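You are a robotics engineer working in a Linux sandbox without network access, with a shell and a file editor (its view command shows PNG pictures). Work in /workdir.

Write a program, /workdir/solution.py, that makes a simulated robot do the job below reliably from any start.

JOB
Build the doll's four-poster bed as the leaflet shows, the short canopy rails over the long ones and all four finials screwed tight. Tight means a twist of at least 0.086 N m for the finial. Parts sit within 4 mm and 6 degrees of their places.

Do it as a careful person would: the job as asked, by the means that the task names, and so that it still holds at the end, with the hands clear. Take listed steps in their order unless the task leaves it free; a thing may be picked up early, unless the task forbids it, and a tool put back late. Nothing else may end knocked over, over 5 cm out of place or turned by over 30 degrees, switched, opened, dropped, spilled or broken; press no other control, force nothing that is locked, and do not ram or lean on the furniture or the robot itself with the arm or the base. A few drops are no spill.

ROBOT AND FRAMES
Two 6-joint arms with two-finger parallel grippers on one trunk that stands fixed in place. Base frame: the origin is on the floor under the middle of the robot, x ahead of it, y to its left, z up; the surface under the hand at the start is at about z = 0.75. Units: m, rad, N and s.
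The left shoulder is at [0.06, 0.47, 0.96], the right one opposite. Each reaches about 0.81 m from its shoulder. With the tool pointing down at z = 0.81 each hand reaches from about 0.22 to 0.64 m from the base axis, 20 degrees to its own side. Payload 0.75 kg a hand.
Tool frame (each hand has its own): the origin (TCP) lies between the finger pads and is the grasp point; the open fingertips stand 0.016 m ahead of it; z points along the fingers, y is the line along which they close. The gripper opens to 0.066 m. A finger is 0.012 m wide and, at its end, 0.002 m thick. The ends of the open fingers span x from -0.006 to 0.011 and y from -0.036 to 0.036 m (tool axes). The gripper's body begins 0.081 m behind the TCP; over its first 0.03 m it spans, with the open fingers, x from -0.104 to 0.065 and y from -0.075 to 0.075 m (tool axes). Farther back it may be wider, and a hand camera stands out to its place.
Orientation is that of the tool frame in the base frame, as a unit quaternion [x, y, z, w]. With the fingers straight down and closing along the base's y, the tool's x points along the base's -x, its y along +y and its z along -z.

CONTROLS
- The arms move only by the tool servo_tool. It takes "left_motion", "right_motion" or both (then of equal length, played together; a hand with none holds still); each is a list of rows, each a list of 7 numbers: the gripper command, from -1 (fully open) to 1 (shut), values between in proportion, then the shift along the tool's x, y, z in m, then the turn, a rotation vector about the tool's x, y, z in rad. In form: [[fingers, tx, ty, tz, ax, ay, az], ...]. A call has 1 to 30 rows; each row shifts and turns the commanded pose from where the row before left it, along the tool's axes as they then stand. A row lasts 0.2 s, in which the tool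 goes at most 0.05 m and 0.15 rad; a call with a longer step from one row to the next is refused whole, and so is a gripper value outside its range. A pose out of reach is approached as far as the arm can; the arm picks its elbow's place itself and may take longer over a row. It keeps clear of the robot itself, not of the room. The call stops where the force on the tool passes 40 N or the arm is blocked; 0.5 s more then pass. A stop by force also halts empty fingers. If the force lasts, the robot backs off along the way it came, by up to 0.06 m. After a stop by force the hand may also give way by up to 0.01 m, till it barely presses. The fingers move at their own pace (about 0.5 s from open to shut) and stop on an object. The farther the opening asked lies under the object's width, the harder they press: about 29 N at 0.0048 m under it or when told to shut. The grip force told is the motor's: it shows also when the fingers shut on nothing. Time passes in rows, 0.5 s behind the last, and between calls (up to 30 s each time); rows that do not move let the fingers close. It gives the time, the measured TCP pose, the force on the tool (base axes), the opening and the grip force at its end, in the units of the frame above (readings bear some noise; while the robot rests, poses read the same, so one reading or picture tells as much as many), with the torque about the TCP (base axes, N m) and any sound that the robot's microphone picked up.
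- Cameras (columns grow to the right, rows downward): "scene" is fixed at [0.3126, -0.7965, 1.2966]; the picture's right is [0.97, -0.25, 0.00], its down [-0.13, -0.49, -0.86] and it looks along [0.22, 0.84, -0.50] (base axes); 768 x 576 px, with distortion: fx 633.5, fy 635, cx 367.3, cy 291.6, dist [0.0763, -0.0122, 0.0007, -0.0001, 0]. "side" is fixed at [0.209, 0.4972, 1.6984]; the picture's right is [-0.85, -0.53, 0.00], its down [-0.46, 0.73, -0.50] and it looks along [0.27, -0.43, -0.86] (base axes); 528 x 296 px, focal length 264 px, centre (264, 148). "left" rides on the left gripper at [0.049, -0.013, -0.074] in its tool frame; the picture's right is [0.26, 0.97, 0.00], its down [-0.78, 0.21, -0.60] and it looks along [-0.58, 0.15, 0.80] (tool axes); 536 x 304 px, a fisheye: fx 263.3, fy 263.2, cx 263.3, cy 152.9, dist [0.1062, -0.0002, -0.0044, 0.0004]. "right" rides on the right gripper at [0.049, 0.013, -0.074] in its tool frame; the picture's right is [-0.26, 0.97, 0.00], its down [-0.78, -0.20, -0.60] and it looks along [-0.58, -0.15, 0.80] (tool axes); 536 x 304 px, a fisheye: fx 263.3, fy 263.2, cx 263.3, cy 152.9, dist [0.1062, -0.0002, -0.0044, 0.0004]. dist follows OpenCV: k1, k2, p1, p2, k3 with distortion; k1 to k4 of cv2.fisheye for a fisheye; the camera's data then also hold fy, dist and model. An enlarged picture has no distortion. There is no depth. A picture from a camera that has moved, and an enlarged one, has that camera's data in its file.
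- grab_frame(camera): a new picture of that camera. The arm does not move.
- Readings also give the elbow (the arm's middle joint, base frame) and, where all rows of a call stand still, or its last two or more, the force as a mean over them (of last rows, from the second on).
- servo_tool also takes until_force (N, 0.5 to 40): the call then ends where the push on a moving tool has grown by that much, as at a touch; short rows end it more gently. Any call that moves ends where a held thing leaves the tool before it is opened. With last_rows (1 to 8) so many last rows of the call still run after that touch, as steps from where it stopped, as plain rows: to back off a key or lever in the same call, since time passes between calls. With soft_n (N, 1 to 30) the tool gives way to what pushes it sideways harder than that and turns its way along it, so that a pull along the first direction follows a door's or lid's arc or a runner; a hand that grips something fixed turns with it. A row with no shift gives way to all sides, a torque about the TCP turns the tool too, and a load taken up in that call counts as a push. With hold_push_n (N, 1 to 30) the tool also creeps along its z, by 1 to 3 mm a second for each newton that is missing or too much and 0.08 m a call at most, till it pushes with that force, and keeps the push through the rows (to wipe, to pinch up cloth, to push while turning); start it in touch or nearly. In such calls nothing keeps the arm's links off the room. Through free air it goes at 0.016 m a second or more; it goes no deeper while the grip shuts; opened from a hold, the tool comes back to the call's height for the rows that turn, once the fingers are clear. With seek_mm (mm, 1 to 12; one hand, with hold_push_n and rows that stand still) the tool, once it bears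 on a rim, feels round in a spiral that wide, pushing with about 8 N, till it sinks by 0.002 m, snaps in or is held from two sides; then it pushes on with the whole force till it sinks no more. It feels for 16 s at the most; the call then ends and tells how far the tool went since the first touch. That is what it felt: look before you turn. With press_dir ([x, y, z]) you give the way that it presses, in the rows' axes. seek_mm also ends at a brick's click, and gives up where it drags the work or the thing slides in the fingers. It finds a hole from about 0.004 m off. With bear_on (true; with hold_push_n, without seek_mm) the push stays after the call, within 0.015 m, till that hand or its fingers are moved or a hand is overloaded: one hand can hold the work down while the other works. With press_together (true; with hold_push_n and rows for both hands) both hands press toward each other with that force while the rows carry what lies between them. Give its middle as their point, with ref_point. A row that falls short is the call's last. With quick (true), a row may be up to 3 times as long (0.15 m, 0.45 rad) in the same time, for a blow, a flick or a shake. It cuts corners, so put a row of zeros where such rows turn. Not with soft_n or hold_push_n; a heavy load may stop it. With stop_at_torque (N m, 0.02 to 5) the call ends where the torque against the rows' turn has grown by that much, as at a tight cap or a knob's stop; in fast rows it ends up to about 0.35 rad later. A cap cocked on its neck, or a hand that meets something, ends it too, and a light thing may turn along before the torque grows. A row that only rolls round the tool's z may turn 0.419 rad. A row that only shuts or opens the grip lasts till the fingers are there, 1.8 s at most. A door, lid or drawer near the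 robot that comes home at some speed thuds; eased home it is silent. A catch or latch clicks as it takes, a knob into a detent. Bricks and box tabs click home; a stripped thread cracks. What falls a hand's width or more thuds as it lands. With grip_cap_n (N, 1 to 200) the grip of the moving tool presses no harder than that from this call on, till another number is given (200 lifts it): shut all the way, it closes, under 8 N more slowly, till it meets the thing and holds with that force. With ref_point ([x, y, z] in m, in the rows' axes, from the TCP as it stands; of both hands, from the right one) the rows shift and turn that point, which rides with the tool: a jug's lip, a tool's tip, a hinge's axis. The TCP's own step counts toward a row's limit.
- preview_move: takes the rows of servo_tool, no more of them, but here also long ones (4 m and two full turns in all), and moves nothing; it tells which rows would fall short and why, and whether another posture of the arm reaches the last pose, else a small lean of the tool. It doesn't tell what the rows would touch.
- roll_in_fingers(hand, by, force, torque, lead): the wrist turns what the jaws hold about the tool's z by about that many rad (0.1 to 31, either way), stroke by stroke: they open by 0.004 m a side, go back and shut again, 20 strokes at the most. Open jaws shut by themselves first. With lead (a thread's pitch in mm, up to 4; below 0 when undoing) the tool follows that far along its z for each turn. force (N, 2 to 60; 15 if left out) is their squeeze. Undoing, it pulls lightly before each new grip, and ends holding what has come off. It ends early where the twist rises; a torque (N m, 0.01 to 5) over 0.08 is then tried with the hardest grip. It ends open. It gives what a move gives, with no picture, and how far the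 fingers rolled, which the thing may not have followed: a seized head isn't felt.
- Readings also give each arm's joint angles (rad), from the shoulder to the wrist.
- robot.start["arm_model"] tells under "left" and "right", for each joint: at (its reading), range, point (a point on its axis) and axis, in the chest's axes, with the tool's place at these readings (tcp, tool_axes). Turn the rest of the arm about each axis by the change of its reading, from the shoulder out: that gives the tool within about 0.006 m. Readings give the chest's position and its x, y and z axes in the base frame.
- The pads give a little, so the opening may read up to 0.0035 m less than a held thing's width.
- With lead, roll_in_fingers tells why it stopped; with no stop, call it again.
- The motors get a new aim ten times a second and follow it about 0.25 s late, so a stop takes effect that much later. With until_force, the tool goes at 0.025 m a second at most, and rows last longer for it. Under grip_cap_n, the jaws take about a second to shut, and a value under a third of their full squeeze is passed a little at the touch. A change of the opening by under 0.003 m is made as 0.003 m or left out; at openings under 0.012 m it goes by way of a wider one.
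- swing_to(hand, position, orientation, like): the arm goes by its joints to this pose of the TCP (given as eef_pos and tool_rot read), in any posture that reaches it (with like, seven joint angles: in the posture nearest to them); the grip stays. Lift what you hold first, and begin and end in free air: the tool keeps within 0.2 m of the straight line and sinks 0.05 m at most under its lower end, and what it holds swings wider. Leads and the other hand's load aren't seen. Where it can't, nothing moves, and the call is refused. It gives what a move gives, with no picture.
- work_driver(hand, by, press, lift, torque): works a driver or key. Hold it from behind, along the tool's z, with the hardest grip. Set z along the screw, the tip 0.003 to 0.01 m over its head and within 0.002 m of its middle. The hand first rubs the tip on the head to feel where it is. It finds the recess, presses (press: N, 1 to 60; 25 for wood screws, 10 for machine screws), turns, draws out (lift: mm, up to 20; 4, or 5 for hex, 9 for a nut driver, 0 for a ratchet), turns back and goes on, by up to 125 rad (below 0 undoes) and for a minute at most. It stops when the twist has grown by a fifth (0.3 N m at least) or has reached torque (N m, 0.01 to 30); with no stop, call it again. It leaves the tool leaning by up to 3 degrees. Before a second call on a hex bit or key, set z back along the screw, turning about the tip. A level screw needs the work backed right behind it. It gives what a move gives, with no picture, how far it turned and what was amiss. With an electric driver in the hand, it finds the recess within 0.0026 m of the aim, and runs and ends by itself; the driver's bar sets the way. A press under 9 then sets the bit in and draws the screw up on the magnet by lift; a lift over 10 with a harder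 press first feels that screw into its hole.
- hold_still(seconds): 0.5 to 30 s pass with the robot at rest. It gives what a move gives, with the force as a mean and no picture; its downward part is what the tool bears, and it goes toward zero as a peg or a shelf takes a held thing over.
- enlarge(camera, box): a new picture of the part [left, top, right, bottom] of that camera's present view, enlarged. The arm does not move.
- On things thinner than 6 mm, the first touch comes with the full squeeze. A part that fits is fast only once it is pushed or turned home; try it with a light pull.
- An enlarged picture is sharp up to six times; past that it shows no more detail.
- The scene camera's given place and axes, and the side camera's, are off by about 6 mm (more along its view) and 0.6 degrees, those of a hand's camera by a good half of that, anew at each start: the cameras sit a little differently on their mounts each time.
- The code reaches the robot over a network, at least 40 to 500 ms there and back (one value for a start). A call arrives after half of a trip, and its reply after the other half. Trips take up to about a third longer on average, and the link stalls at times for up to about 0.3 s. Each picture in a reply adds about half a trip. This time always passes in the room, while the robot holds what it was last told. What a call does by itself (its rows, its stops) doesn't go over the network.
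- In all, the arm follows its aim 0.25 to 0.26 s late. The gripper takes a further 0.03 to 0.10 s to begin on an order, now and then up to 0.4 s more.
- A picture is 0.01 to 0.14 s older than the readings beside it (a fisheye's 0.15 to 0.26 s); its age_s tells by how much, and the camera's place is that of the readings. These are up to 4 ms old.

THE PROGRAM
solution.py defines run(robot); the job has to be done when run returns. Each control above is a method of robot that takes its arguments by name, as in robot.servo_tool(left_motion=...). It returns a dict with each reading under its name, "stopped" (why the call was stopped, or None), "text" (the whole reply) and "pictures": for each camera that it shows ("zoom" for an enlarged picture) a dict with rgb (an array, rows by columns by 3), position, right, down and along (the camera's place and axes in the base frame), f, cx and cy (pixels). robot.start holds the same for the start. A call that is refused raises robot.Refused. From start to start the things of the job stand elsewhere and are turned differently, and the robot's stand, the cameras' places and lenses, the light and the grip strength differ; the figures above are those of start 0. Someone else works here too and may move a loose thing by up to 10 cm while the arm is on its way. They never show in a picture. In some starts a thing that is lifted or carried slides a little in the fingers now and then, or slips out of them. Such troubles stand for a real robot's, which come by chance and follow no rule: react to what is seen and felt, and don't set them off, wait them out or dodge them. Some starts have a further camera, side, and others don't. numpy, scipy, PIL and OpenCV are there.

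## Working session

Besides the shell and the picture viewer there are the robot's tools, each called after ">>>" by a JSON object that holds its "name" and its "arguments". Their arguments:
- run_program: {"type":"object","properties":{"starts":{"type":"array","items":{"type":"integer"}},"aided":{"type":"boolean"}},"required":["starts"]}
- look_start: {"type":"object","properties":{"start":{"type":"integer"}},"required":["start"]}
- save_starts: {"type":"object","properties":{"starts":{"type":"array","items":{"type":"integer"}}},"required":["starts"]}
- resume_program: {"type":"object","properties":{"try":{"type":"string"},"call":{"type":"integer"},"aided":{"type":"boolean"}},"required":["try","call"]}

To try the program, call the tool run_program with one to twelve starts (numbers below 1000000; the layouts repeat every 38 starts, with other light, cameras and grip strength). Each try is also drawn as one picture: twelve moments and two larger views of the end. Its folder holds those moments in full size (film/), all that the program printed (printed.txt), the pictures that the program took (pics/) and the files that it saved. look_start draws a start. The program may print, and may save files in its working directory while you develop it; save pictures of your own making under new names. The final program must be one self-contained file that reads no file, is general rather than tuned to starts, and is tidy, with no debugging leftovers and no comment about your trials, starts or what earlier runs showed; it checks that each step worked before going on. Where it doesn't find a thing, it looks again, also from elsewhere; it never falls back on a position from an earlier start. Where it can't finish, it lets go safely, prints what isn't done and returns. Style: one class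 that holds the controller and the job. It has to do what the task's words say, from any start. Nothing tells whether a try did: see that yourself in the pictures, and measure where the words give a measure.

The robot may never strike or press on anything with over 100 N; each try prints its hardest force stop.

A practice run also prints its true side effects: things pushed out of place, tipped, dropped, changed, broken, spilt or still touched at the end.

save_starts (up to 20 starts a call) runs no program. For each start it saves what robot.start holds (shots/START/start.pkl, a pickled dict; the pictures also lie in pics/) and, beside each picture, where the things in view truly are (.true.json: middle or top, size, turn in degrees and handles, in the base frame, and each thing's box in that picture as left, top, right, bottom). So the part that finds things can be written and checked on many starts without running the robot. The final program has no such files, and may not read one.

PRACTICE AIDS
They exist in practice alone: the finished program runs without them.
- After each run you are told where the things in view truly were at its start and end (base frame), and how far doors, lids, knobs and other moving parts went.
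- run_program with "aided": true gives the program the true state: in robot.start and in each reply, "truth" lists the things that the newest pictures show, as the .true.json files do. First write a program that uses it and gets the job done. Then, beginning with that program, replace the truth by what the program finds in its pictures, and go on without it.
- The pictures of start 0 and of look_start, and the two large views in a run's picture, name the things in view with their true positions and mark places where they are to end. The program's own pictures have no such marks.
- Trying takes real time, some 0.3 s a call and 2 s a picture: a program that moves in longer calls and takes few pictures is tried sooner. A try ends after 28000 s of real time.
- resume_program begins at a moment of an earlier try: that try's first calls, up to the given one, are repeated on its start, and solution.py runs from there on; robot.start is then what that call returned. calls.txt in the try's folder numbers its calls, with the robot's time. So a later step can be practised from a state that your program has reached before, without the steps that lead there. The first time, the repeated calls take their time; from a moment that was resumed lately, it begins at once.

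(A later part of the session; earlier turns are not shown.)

```bash
cd /workdir && ls -la . src tools dev && wc -l src/*.py dev/*.py tools/*.py
```

```text
.:
total 128
drwxr-xr-x 11 agent agent  4096 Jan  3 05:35 .
drwxr-xr-x 22 root  root   4096 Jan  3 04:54 ..
drwxr-xr-x  2 agent agent  4096 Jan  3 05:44 __pycache__
drwxr-xr-x  2 agent agent  4096 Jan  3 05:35 dev
drwxr-xr-x  2 agent agent  4096 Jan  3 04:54 pics
drwxr-xr-x 18 agent agent  4096 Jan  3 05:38 runs
drwxr-xr-x 22 agent agent  4096 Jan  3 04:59 shots
-rw-r--r--  1 agent agent 79713 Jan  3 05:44 solution.py
drwxr-xr-x  2 agent agent  4096 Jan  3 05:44 src
drwxr-xr-x  3 agent agent  4096 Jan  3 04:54 start0
drwxr-xr-x  3 agent agent  4096 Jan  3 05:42 tmp
drwxr-xr-x  2 agent agent  4096 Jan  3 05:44 tools

dev:
total 20
drwxr-xr-x  2 agent agent 4096 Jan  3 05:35 .
drwxr-xr-x 11 agent agent 4096 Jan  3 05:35 ..
-rw-r--r--  1 agent agent 4537 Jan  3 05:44 harness.py
-rw-r--r--  1 agent agent  208 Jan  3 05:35 survey.py

src:
total 108
drwxr-xr-x  2 agent agent  4096 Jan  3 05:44 .
drwxr-xr-x 11 agent agent  4096 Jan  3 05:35 ..
-rw-r--r--  1 agent agent 10991 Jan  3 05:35 10_geom.py
-rw-r--r--  1 agent agent  4439 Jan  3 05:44 15_arm.py
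-rw-r--r--  1 agent agent  7185 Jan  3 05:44 20_models.py
-rw-r--r--  1 agent agent  6862 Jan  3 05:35 25_pictures.py
-rw-r--r--  1 agent agent  6980 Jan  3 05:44 30_belief.py
-rw-r--r--  1 agent agent  9965 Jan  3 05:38 40_seeing.py
-rw-r--r--  1 agent agent  7579 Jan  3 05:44 50_moving.py
-rw-r--r--  1 agent agent  4746 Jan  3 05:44 60_survey.py
-rw-r--r--  1 agent agent  7334 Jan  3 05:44 70_planning.py
-rw-r--r--  1 agent agent  8496 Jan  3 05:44 75_handling.py
-rw-r--r--  1 agent agent   391 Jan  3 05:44 80_job.py
-rw-r--r--  1 agent agent    48 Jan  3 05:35 90_run.py

tools:
total 140
drwxr-xr-x  2 agent agent  4096 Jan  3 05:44 .
drwxr-xr-x 11 agent agent  4096 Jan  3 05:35 ..
-rw-r--r--  1 agent agent  2524 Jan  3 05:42 dims.py
-rw-r--r--  1 agent agent  4204 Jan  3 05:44 dry.py
-rw-r--r--  1 agent agent   887 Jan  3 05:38 ed.py
-rw-r--r--  1 agent agent  5185 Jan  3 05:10 fit0.py
-rw-r--r--  1 agent agent  2019 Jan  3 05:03 kin.py
-rw-r--r--  1 agent agent   943 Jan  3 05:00 lay.py
-rw-r--r--  1 agent agent 79505 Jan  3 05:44 lib.py
-rwxr-xr-x  1 agent agent   338 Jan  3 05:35 mk.sh
-rw-r--r--  1 agent agent   851 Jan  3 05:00 mont.py
-rw-r--r--  1 agent agent  1313 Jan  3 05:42 off.py
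-rwxr-xr-x  1 agent agent   244 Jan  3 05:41 ov.sh
-rw-r--r--  1 agent agent  1298 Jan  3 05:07 plot.py
   246 src/10_geom.py
    90 src/15_arm.py
   122 src/20_models.py
   127 src/25_pictures.py
   138 src/30_belief.py
   161 src/40_seeing.py
   134 src/50_moving.py
    88 src/60_survey.py
   106 src/70_planning.py
   156 src/75_handling.py
    11 src/80_job.py
     4 src/90_run.py
    69 dev/harness.py
     5 dev/survey.py
    39 tools/dims.py
    60 tools/dry.py
    15 tools/ed.py
    81 tools/fit0.py
    39 tools/kin.py
    16 tools/lay.py
  1448 tools/lib.py
    18 tools/mont.py
    23 tools/off.py
    21 tools/plot.py
  3217 total
```

```bash
cd /workdir && cat src/00* src/10_geom.py src/15_arm.py src/20_models.py 2>/dev/null
```

```text
import itertools
from types import SimpleNamespace as Record

import cv2
import numpy as np
from scipy.linalg import block_diag
from scipy.spatial import ConvexHull
from scipy.spatial.transform import Rotation

MM = 0.001
EX, EY, EZ = np.eye(3)


# ---------------------------------------------------------------- rigid motions

def unit(v):
    return v / np.maximum(np.linalg.norm(v, axis=-1, keepdims=True), 1e-12)


def rot(vector):
    """Rotation matrix of a rotation vector."""
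    return cv2.Rodrigues(np.asarray(vector, float))[0]


def rotvec(R):
    """Rotation vector of a rotation matrix or pose."""
    v = np.array([R[2, 1] - R[1, 2], R[0, 2] - R[2, 0], R[1, 0] - R[0, 1]]) / 2
    sin, cos = np.linalg.norm(v), (R[0, 0] + R[1, 1] + R[2, 2] - 1) / 2
    if cos < -0.99:
        return cv2.Rodrigues(np.ascontiguousarray(R[:3, :3]))[0].ravel()
    return v if sin < 1e-9 else v * np.arctan2(sin, cos) / sin


def pose(R=None, p=(0, 0, 0)):
    T = np.eye(4)
    T[:3, 3] = p
    if R is not None:
        T[:3, :3] = R
    return T


def shift(x, y, z):
    return pose(None, (x, y, z))


def turn(axis, angle):
    """Pose of a turn about an axis; many angles give many poses."""
    K = pose(skew(axis)) - np.diag([0, 0, 0, 1])
    angle = np.asarray(angle)[..., None, None]
    return np.eye(4) + np.sin(angle) * K + (1 - np.cos(angle)) * (K @ K)


def inv(T):
    result = np.zeros_like(T)
    result[..., :3, :3] = np.swapaxes(T[..., :3, :3], -1, -2)
    result[..., :3, 3:] = -result[..., :3, :3] @ T[..., :3, 3:]
    result[..., 3, 3] = 1
    return result


def apply(T, points):
    return np.asarray(points) @ np.swapaxes(T[..., :3, :3], -1, -2) + (T[:3, 3] if T.ndim == 2 else T[..., None, :3, 3])


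def skew(v):
    return np.array([[0, -v[2], v[1]], [v[2], 0, -v[0]], [-v[1], v[0], 0]])


def nudge(step):
    """Pose of a small shift and turn."""
    return pose(rot(step[3:]), step[:3])


def twist(T):
    """The shift and turn that make up a pose."""
    return np.r_[T[:3, 3], rotvec(T)]


def adjoint(T):
    """Carries a small shift and turn from the axes of T into the axes that T is given in."""
    R = T[:3, :3]
    return np.block([[R, skew(T[:3, 3]) @ R], [np.zeros((3, 3)), R]])


# ---------------------------------------------------------------- shapes (built in mm)

def solid(corners, material):
    """A convex piece, as its corners and its bounding planes."""
    corners = np.asarray(corners, float) * MM
    planes = np.unique(ConvexHull(corners).equations.round(7), axis=0)
    return Record(corners=corners, planes=planes, material=material)


def edge(a, b, normal_a, normal_b):
    """Samples of a sharp edge: point, tangent and the normals of its two faces."""
    a, b = np.asarray(a, float), np.asarray(b, float)
    count = max(1, int(np.linalg.norm(b - a) / 1.2))
    points = a + np.outer((np.arange(count) + 0.5) / count, b - a)
    return np.c_[points * MM, np.tile(np.r_[unit(b - a), normal_a, normal_b], (count, 1))]


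def box(centre, size):
    return np.array([np.subtract(centre, np.divide(size, 2)), np.add(centre, np.divide(size, 2))])


def slab(x, y, length, width, bottom, top):
    return box((x, y, (bottom + top) / 2), (length, width, top - bottom))


def carve(block, cut):
    """The boxes that remain of a box when another is cut out of it."""
    if np.any(np.minimum(block[1], cut[1]) <= np.maximum(block[0], cut[0])):
        return [block]
    rest, block = [], block.copy()
    for axis, side in itertools.product((2, 0, 1), (0, 1)):
        if block[0, axis] < cut[side, axis] < block[1, axis]:
            rest.append(block.copy())
            rest[-1][1 - side, axis] = block[side, axis] = cut[side, axis]
    return rest


def blocks(material, boxes, cuts=()):
    """A piece made of upright boxes, less the boxes cut out of them."""
    for cut in cuts:
        boxes = [rest for block in boxes for rest in carve(block, cut)]
    bounds = np.array(boxes)
    edges = []
    for axis in range(3):
        u, v = np.eye(3)[(axis + 1) % 3], np.eye(3)[(axis + 2) % 3]
        w, stops = np.eye(3)[axis], np.unique(bounds[:, :, axis].round(5))
        lines = {(round(b[i] @ u, 5), round(b[j] @ v, 5)) for b in boxes for i in (0, 1) for j in (0, 1)}
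        quarters = np.array([(1, 1), (1, -1), (-1, 1), (-1, -1)])
        for a, b in sorted(lines):
            foot = a * u + b * v
            probes = foot + np.outer((stops[1:] + stops[:-1]) / 2, w)[:, None] + 0.001 * quarters @ [u, v]
            probes = probes[:, :, None]
            filled = ((probes > bounds[:, 0]) & (probes < bounds[:, 1])).all(-1).any(-1)
            for pattern, run in itertools.groupby(range(len(filled)), lambda k: tuple(filled[k])):
                if sum(pattern) == 1:
                    run, (su, sv) = list(run), -quarters[np.argmax(pattern)]
                    edges.append(edge(foot + stops[run[0]] * w, foot + stops[run[-1] + 1] * w, su * u, sv * v))
    solids = [solid(list(itertools.product(*block.T)), material) for block in boxes]
    return Record(solids=solids, edges=edges, flanks=[])


def plate(material, contour, thickness):
    """A convex board: its contour runs anticlockwise in y and z, its thickness lies along x."""
    ring = np.array([(0, y, z) for y, z in contour], float)
    half = EX * thickness / 2
    edges = [edge(a + side * half, b + side * half, unit(np.cross(b - a, EX)), side * EX)
             for a, b in zip(ring, np.roll(ring, -1, 0)) for side in (1, -1)]
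    return Record(solids=[solid(np.r_[ring + half, ring - half], material)], edges=edges, flanks=[])


def circle(x, z, radius, normal_a, normal_b):
    """Samples of a round edge about an upright axis; its normals are given as (outward, upward)."""
    angle = np.linspace(0, 2 * np.pi, max(24, int(5 * radius)), endpoint=False)
    out = np.c_[np.cos(angle), np.sin(angle), 0 * angle]
    return np.c_[(out * radius + (x, 0, z)) * MM, np.cross(EZ, out),
                 out * normal_a[0] + EZ * normal_a[1], out * normal_b[0] + EZ * normal_b[1]]


def turned(material, profile, rims=()):
    """A piece turned about z from (height, radius) pairs; rims are the pairs that show as sharp edges."""
    profile = np.array(profile, float)
    angle = np.linspace(0, 2 * np.pi, 12, endpoint=False)
    out = np.c_[np.cos(angle), np.sin(angle), 0 * angle]
    solids, flanks, normals = [], [], [(0, -1)]
    for (z0, r0), (z1, r1) in zip(profile, profile[1:]):
        solids.append(solid(np.r_[out * r0 + EZ * z0, out * r1 + EZ * z1], material))
        count = max(1, int((z1 - z0) / 1.2))
        part = (np.arange(count) + 0.5) / count
        slope = (r1 - r0) / (z1 - z0)
        flanks.append(np.c_[(z0 + part * (z1 - z0)) * MM, (r0 + part * (r1 - r0)) * MM, np.full(count, slope)])
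        normals.append(unit(np.array([1, -slope])))
    normals.append((0, 1))
    edges = [circle(0, *profile[k], normals[:-1][k], normals[1:][k]) for k in rims]
    return Record(solids=solids, edges=edges, flanks=flanks)


def shape(*pieces, marks=(), rounding=0.0):
    """Joins pieces, and further edges, into the model of one thing."""
    solids = [s for piece in pieces for s in piece.solids]
    edges = [e for piece in pieces for e in piece.edges] + list(marks)
    flanks = [f for piece in pieces for f in piece.flanks]
    lines = np.repeat(np.arange(len(edges) + 2 * len(flanks)), [len(e) for e in edges + flanks + flanks])
    edges, flanks = np.vstack(edges), np.vstack(flanks + [np.zeros((0, 3))])
    corners = np.vstack([s.corners for s in solids])
    return Record(
        bounds=np.array([corners.min(0), corners.max(0)]), middle=(corners.min(0) + corners.max(0)) / 2,
        planes=np.vstack([s.planes for s in solids]).astype(np.float32),
        firsts=np.cumsum([0] + [len(s.planes) for s in solids[:-1]]),
        materials=np.array([s.material for s in solids]), boxes=np.array([len(s.planes) == 6 for s in solids]),
        balls=np.r_[edges[::6, :4] * (1, 1, 1, 0), np.pad(flanks[::4, :2], ((0, 0), (2, 0)))],
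        corners=corners, edges=edges, flanks=flanks, lines=lines, rounding=rounding * MM)


def outline(model, eye):
    """Points, tangents and line numbers of the edges and silhouettes that face an eye (model's axes)."""
    point, tangent, normal_a, normal_b = np.hsplit(model.edges, 4)
    sight, outward = unit(eye - point), normal_a + normal_b
    facing = np.array([(sight * normal_a).sum(1), (sight * normal_b).sum(1)])
    sideways = unit(np.cross(sight, tangent))
    sideways *= np.sign((sideways * outward).sum(1, keepdims=True))
    seen_at = np.where(facing.min(0)[:, None] > 0, unit(outward), sideways)
    square = np.abs((normal_a * normal_b).sum(1, keepdims=True)) < 0.1
    points, tangents, keep = [point + square * model.rounding * (seen_at - outward)], [tangent], [facing.max(0) > 0.05]
    z, radius, slope = model.flanks.T
    cos = (radius + slope * (eye[2] - z)) / max(np.hypot(eye[0], eye[1]), 1e-9)
    for side in (1, -1):
        angle = np.arctan2(eye[1], eye[0]) + side * np.arccos(np.clip(cos, -1, 1))
        out = np.c_[np.cos(angle), np.sin(angle), 0 * angle]
        points.append(out * radius[:, None] + np.outer(z, EZ))
        tangents.append(unit(out * slope[:, None] + EZ))
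        keep.append(np.abs(cos) < 0.98)
    keep = np.concatenate(keep)
    return np.vstack(points)[keep], np.vstack(tangents)[keep], model.lines[keep]


def trace(model, eye, rays):
    """How far along each ray (in its own lengths) the model is first hit, and the material there."""
    depth, material = np.full(len(rays), np.inf), np.zeros(len(rays), int)
    steps = (model.bounds[:, None] - eye) / np.where(rays == 0, 1e-12, rays)
    near = np.flatnonzero(np.maximum(steps.min(0).max(1), 0) < steps.max(0).min(1))
    if len(near):
        normals = model.planes[:, :3]
        rate = normals @ rays[near].T.astype(np.float32) + np.float32(1e-12)
        at = -(normals @ eye + model.planes[:, 3]).astype(np.float32)[:, None] / rate
        enter = np.maximum.reduceat(np.where(rate < 0, at, 0), model.firsts)
        leave = np.minimum.reduceat(np.where(rate > 0, at, 1e9), model.firsts)
        enter[enter >= leave] = np.inf
        depth[near], material[near] = enter.min(0), model.materials[enter.argmin(0)]
    return depth, material


def distance(model, points, within=0.06):
    """About how far points lie outside the model (below zero inside it)."""
    result = np.linalg.norm(np.maximum(0, np.maximum(model.bounds[0] - points, points - model.bounds[1])), axis=1)
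    near = np.flatnonzero(result < within)
    if len(near):
        height = model.planes[:, :3] @ points[near].T.astype(np.float32) + model.planes[:, 3:]
        beyond = np.maximum.reduceat(height, model.firsts)
        diagonal = np.sqrt(np.add.reduceat(np.maximum(height, 0) ** 2, model.firsts))
        exact = np.where(model.boxes[:, None] & (beyond > 0), diagonal, beyond).min(0)
        result[near] = np.where(result[near] > 0, np.maximum(exact, result[near]), exact)
    return result


# ---------------------------------------------------------------- the arms

SHOULDER = np.array([0.06, 0.47, 0.96])
ELBOW_OFFSET, LINK, HAND = 0.05955, 0.3, 0.1997
UPPER_ARM = np.hypot(ELBOW_OFFSET, LINK)
JOINTS = [(EZ, pose()), (EY, pose()), (EY, shift(ELBOW_OFFSET, 0, LINK) @ turn(EY, -np.pi / 2)),
          (EX, shift(LINK, 0, 0)), (EY, pose()), (EX, pose())]
FLANGE = shift(HAND, 0, 0) @ turn(EY, np.pi / 2)
JOINT_RANGE = np.array([(-2.0, -1.7, 0.36, -2.95, 0.2, -2.95), (2.0, 1.17, 2.5, 2.95, 2.1, 2.95)])
JOINT_STIFFNESS = np.array([43, 265, 227, 78, 37, 10.4])
READING_NOISE = np.array([0.1, 0.1, 0.1, 1, 1, 1]) / 1000
WIDEST = 0.066
CAMERA_MOUNTS = {'left': nudge(np.array([48.75, -12.75, -74.54, -543.8, -418.4, 1264.5]) / 1000),
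                 'right': nudge(np.array([47.8, 13.36, -73.84, -447.9, -582.5, 1759.1]) / 1000)}


def links(q):
    """Poses of the six links and of the tool, from the shoulder, for one set of joint angles or many."""
    poses = [pose()]
    for k, (axis, offset) in enumerate(JOINTS):
        poses.append(poses[-1] @ offset @ turn(axis, q[..., k]))
    return poses[1:] + [poses[-1] @ FLANGE]


def screws(q):
    """The shift and turn of the tool, in its own axes, that each joint makes."""
    *poses, tool = links(q)
    return np.array([adjoint(inv(tool) @ T)[:, 3:] @ axis for T, (axis, _) in zip(poses, JOINTS)]).T


def joint_angles(tool):
    """Joint angles for poses of the tool from the shoulder, with the elbow up; stretched where out of reach."""
    wrist = tool @ inv(FLANGE)
    x, y, z = np.moveaxis(wrist[..., :3, 3], -1, 0)
    waist, rise, span = np.arctan2(y, x), np.arctan2(z, np.hypot(x, y)), np.sqrt(x * x + y * y + z * z)
    above = np.arccos(np.clip((UPPER_ARM ** 2 + span ** 2 - LINK ** 2) / (2 * UPPER_ARM * span), -1, 1))
    below = np.arccos(np.clip((LINK ** 2 + span ** 2 - UPPER_ARM ** 2) / (2 * LINK * span), -1, 1))
    shoulder, pitch = np.pi / 2 - rise - above - np.arctan2(ELBOW_OFFSET, LINK), below - rise
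    M = turn(EY, -pitch) @ turn(EZ, -waist) @ wrist
    return np.stack([waist, shoulder, pitch - shoulder + np.pi / 2, np.arctan2(M[..., 1, 0], -M[..., 2, 0]),
                     np.arccos(np.clip(M[..., 0, 0], -1, 1)), np.arctan2(M[..., 0, 1], M[..., 0, 2])], -1)


def dead_band(q):
    """How far each joint's command must lead it, downward and upward, before friction lets it move."""
    return np.array([(-2.5, -19 - 16 * np.sin(q[1] + 0.2), -11, -2.5, -3, -3), (2.5, 11, 6, 2.5, 3, 3)]) / 1000


def rods(*segments):
    """Balls (x, y, z, radius) strung between pairs of balls that are given in mm."""
    balls = []
    for a, b in np.array(segments, float):
        part, length = 0, max(np.linalg.norm(b[:3] - a[:3]), 1e-6)
        while part < 1 - 0.3 * b[3] / length:
            balls.append(a + (b - a) * part)
            part += 1.1 * balls[-1][3] / length
        balls.append(b)
    return np.array(balls) * MM


FINGER = rods([(0.5, 1.8, 14.7, 2), (-24, 10, -50, 10.5)], [(7, 1.8, 14.7, 2), (14, 6.5, -24, 7)],
              [(20, 8.5, -36, 9), (18, 11, -54, 12)], [(3, 4.5, -4, 5), (-2, 13, -52, 13.5)],
              [(-9, 12, -70, 16), (9, 12, -70, 16)])
PALM = rods([(-15, -60, -97, 21), (-15, 60, -97, 21)], [(7, -60, -97, 21), (7, 60, -97, 21)],
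            [(-99, -10, -110, 16), (-45, -10, -127, 16)], [(-99, 10, -110, 16), (-45, 10, -127, 16)],
            [(-5, 0, -135, 37), (-5, 0, -200, 37)])
HAND_CAMERA = rods([(50, -13, -84, 17), (30, -13, -98, 13)])
ARM_BALLS = {1: rods([(0, 0, 120, 45), (0, 0, 300, 45)]), 2: rods([(0, 0, 0, 50), (270, 0, 0, 36)])}


def hand_balls(side, opening):
    """Balls that fill a hand, in its tool's axes; side is 1 for the left hand and -1 for the right."""
    shut = np.r_[FINGER, FINGER * (1, -1, 1, 1), PALM, HAND_CAMERA * (1, side, 1, 1)]
    slide = np.zeros_like(shut)
    slide[:2 * len(FINGER), 1] = np.repeat([0.5, -0.5], len(FINGER))
    return shut + np.multiply.outer(opening, slide)


def moved(T, balls):
    centres = apply(T, balls[..., :3])
    return np.concatenate([centres, np.broadcast_to(balls[..., 3:], centres.shape[:-1] + (1,))], -1)


def gap_between(balls, others):
    """The least gap between each of many sets of balls and one further set."""
    a, b = balls[..., :3], others[:, :3]
    squares = (a * a).sum(-1)[..., None] + (b * b).sum(-1) - 2 * a @ b.T
    return ((np.sqrt(np.abs(squares)) - others[:, 3]).min(-1) - balls[..., 3]).min(-1)


# ---------------------------------------------------------------- the kit (sizes in mm)

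TABLE = 0.75
OTHER, RED, PALE, GREY, BRASS = range(5)
CORNERS = list(itertools.product((-135, 135), (80, -80)))
POCKETS = (-87, -29, 29, 87)


def spins(count):
    return turn(EZ, np.linspace(0, 2 * np.pi, count, endpoint=False))


def holds(width, points, depths, tilts, cost, faces=(pose(),)):
    """Ways to grip a part across the y of some faces, at points (x, z) that lie a depth beyond the TCP."""
    return [Record(tool=shift(x * MM, y * MM, z * MM) @ face @ turn(EY, np.pi - np.radians(tilt)) @ flip
                   @ shift(-3 * MM, 0, -depth * MM), width=width * MM, cost=cost(x + y, z, depth, tilt))
            for (x, y, z), depth, tilt, face, flip in itertools.product(points, depths, tilts, faces, spins(2))]


def kind(name, model, grips=(), alike=2, entry=0, ends=(0,), rests=(pose(),)):
    """A sort of thing: its shape, grips, symmetry, how deep its ends enter their seat and how it can lie."""
    grips = [g for g in grips if min(
        (distance(model, b[:, :3]) - b[:, 3]).min()
        for b in (moved(g.tool, hand_balls(side, g.width + 16 * MM)) for side in (1, -1))) > 5 * MM]
    return Record(name=name, model=model, alike=spins(alike), entry=entry * MM, ends=np.outer(ends, EX) * MM,
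                  grips=np.array([g.tool for g in grips]), widths=np.array([g.width for g in grips]),
                  costs=np.array([g.cost for g in grips]),
                  rests=[shift(0, 0, -apply(T, model.corners)[:, 2].min()) @ shift(*-apply(T, model.middle)[:2], 0) @ T
                         for T in rests])


def strip(name, length, width, height, stations, entry, holes=()):
    """A slat or a canopy rail."""
    rims = [circle(x, z, 3.45, (0, up), (0, up)) for x in holes for z, up in ((height, 1), (0, -1))]
    model = shape(blocks(RED if holes else PALE, [slab(0, 0, length, width, 0, height)]), marks=rims, rounding=0.8)
    points = [(x, 0, height / 2) for x in stations]
    by_edges = holds(width, points, (7, 17.5 - height / 2), range(-60, 61, 10),
                     lambda x, z, depth, tilt: (x / 100) ** 2 + (tilt / 60) ** 2 + depth / 3)
    by_faces = holds(height, points, (6,), range(-45, 46, 15),
                     lambda x, z, depth, tilt: 4 + (x / 100) ** 2, turn(EX, (np.pi / 2, -np.pi / 2)))
    return kind(name, model, by_edges + by_faces, entry=entry, ends=holes or (-76, 76), rests=turn(EX, (0, np.pi / 2)))


def board(name, side, top):
    """A headboard or footboard."""
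    def arch(y):
        return top - (top - side) * (y / 62) ** 2
    panel = plate(RED, [(-62, 13), (62, 13)] + [(y, arch(y)) for y in np.linspace(62, -62, 13)], 8)
    tongue = plate(RED, [(-40, 0), (40, 0), (40, 13), (-40, 13)], 8)
    points = [(0, y, arch(y) - 18) for y in (-44, -22, 0, 22, 44)]
    grips = holds(8, points, (0,), range(-90, 91, 15),
                  lambda x, z, depth, tilt: (x / 30) ** 2 + (tilt / 60) ** 2, [turn(EZ, np.pi / 2)])
    return kind(name, shape(panel, tongue, rounding=0.8), grips, entry=13, rests=turn(EY, (0, np.pi / 2)))


def post():
    profile = [(41, 7), (47, 10), (52, 6.8), (59, 9), (67, 9.7), (148, 6.6), (153, 8.5), (167, 8.5)]
    model = shape(blocks(RED, [slab(0, 0, 11, 11, 0, 15), slab(0, 0, 20, 20, 15, 41)]), turned(RED, profile, [-1]),
                  turned(BRASS, [(167, 2.9), (188, 2.9), (189, 2.2)], [-1]), rounding=0.8)
    grips = [g for z in (72, 100, 128, 160) for g in holds(
        2 * np.interp(z, *np.transpose(profile)), [(0, 0, z)], (0,), (0, 20, 35, 50, 65, 80, 95, 115),
        lambda x, z, depth, tilt: z / 60 + (tilt / 70) ** 2, spins(16))]
    return kind('post', model, grips, alike=4, entry=15, rests=turn(EY, (0, np.pi / 2)))


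def finial():
    profile = [(0, 7.5), (3.5, 10.5), (12, 10.5), (17.5, 9.4), (22.5, 5.5), (26, 1.3)]
    grips = holds(21, [(0, 0, 8.5)], (5, 10), (0, 15, 25, 35, 45, 55, 65, 78, 90, 110),
                  lambda x, z, depth, tilt: (tilt / 50) ** 2 + depth / 10, spins(24))
    return kind('finial', shape(turned(BRASS, profile, [0])), grips, alike=24, entry=6,
                rests=turn(EY, (0, np.radians(95))))


def frame():
    beams = [slab(x, y, 26, 26, 24, 60) for x, y in CORNERS]
    beams += [slab(0, y, 250, 16, 28, 56) for y in (-80, 80)] + [slab(x, 0, 20, 140, 28, 56) for x in (-135, 135)]
    cuts = [slab(x, y, 11.6, 11.6, 44, 70) for x, y in CORNERS]
    cuts += [slab(x, 0, 8.6, 80.6, 42, 70) for x in (-135, 135)] + [slab(x, 0, 27, 164.2, 50, 70) for x in POCKETS]
    feet = Record(solids=blocks(RED, [slab(x, y, 16, 16, 0, 24) for x, y in CORNERS]).solids, edges=[], flanks=[])
    return kind('frame', shape(blocks(RED, beams, cuts), feet, rounding=0.5))


def tray(name, base, fittings, contents):
    """A tray of the kit with the parts that come on it, as (kind, x, y, z); only its upper edges show well."""
    pieces = [blocks(GREY, [base]), blocks(PALE, fittings)]
    for piece in pieces:
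        piece.edges = [e for e in piece.edges if e[0, 8] + e[0, 11] > 0]
    result = kind(name, shape(*pieces, rounding=1), alike=1)
    result.contents = [(sort, shift(x * MM, y * MM, z * MM)) for sort, x, y, z in contents]
    return result


FRAME, POST, FINIAL = frame(), post(), finial()
HEADBOARD, FOOTBOARD = board('headboard', 80, 105), board('footboard', 43, 68)
SLAT = strip('slat', 163, 26, 10, (-66, -50, -30, 0, 30, 50, 66), 6)
LONG_RAIL = strip('long rail', 298, 18, 8, range(-105, 106, 35), 22, (-135, 135))
SHORT_RAIL = strip('short rail', 188, 18, 8, (-72, -50, -25, 0, 25, 50, 72), 14, (-80, 80))
TRAYS = [
    tray('rail tray', slab(0, 0, 322, 84, 0, 8), [slab(x, 0, 10, 76, 8, 16) for x in (-90, 90)],
         [(LONG_RAIL, 0, y, 16) for y in (-26, 26)]),
    tray('slat tray', slab(0, 0, 210, 330, 0, 8), [slab(x, 0, 10, 316, 8, 16) for x in (-50, 50)],
         [(SLAT, 0, y, 16) for y in (-142, -84, -26, 32)] + [(SHORT_RAIL, 0, y, 16) for y in (88, 142)]),
    tray('post tray', slab(0, 4.5, 230, 301, 0, 8), [slab(0, 0, 170, 132, 8, 22), slab(0, 135, 210, 34, 8, 26)],
         [(HEADBOARD, -45, 0, 9), (FOOTBOARD, 45, 0, 9)] + [(POST, x, 135, 9) for x in (-84, -28, 28, 84)])]
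ROBOT_STAND = kind('stand', shape(blocks(OTHER, [slab(-100, 0, 580, 1400, 0, 835)]
                                         + [slab(20, y, 290, 220, 835, 990) for y in (-470, 470)])))
LEAFLET = kind('leaflet', shape(plate(OTHER, [(140, 0), (340, 0), (295, 280), (280, 280)], 500)))

# The leaflet's steps, as (kind, seat). The frame's x points to the foot end, its y away from the robot.
STEPS = [(sort, shift(x * MM, y * MM, z * MM) @ turn(EZ, np.radians(yaw))) for sort, x, y, z, yaw in (
    [(SLAT, x, 0, 50, 90) for x in POCKETS]
    + [(HEADBOARD, -135, 0, 43, 0), (FOOTBOARD, 135, 0, 43, 0)]
    + [(POST, x, y, 45, 0) for x, y in CORNERS]
    + [(LONG_RAIL, 0, y, 212, 0) for y in (80, -80)]
    + [(SHORT_RAIL, x, 0, 220, 90) for x in (-135, 135)]
    + [(FINIAL, x, y, 228, 0) for x, y in CORNERS])]

BACK = shift(0, 0, -0.045)  # where the tool waits before it closes in on a part
HOVER = 0.015  # how far a carried part stays over its seat
PLAY = 0.012  # how much wider than a part the fingers open
```

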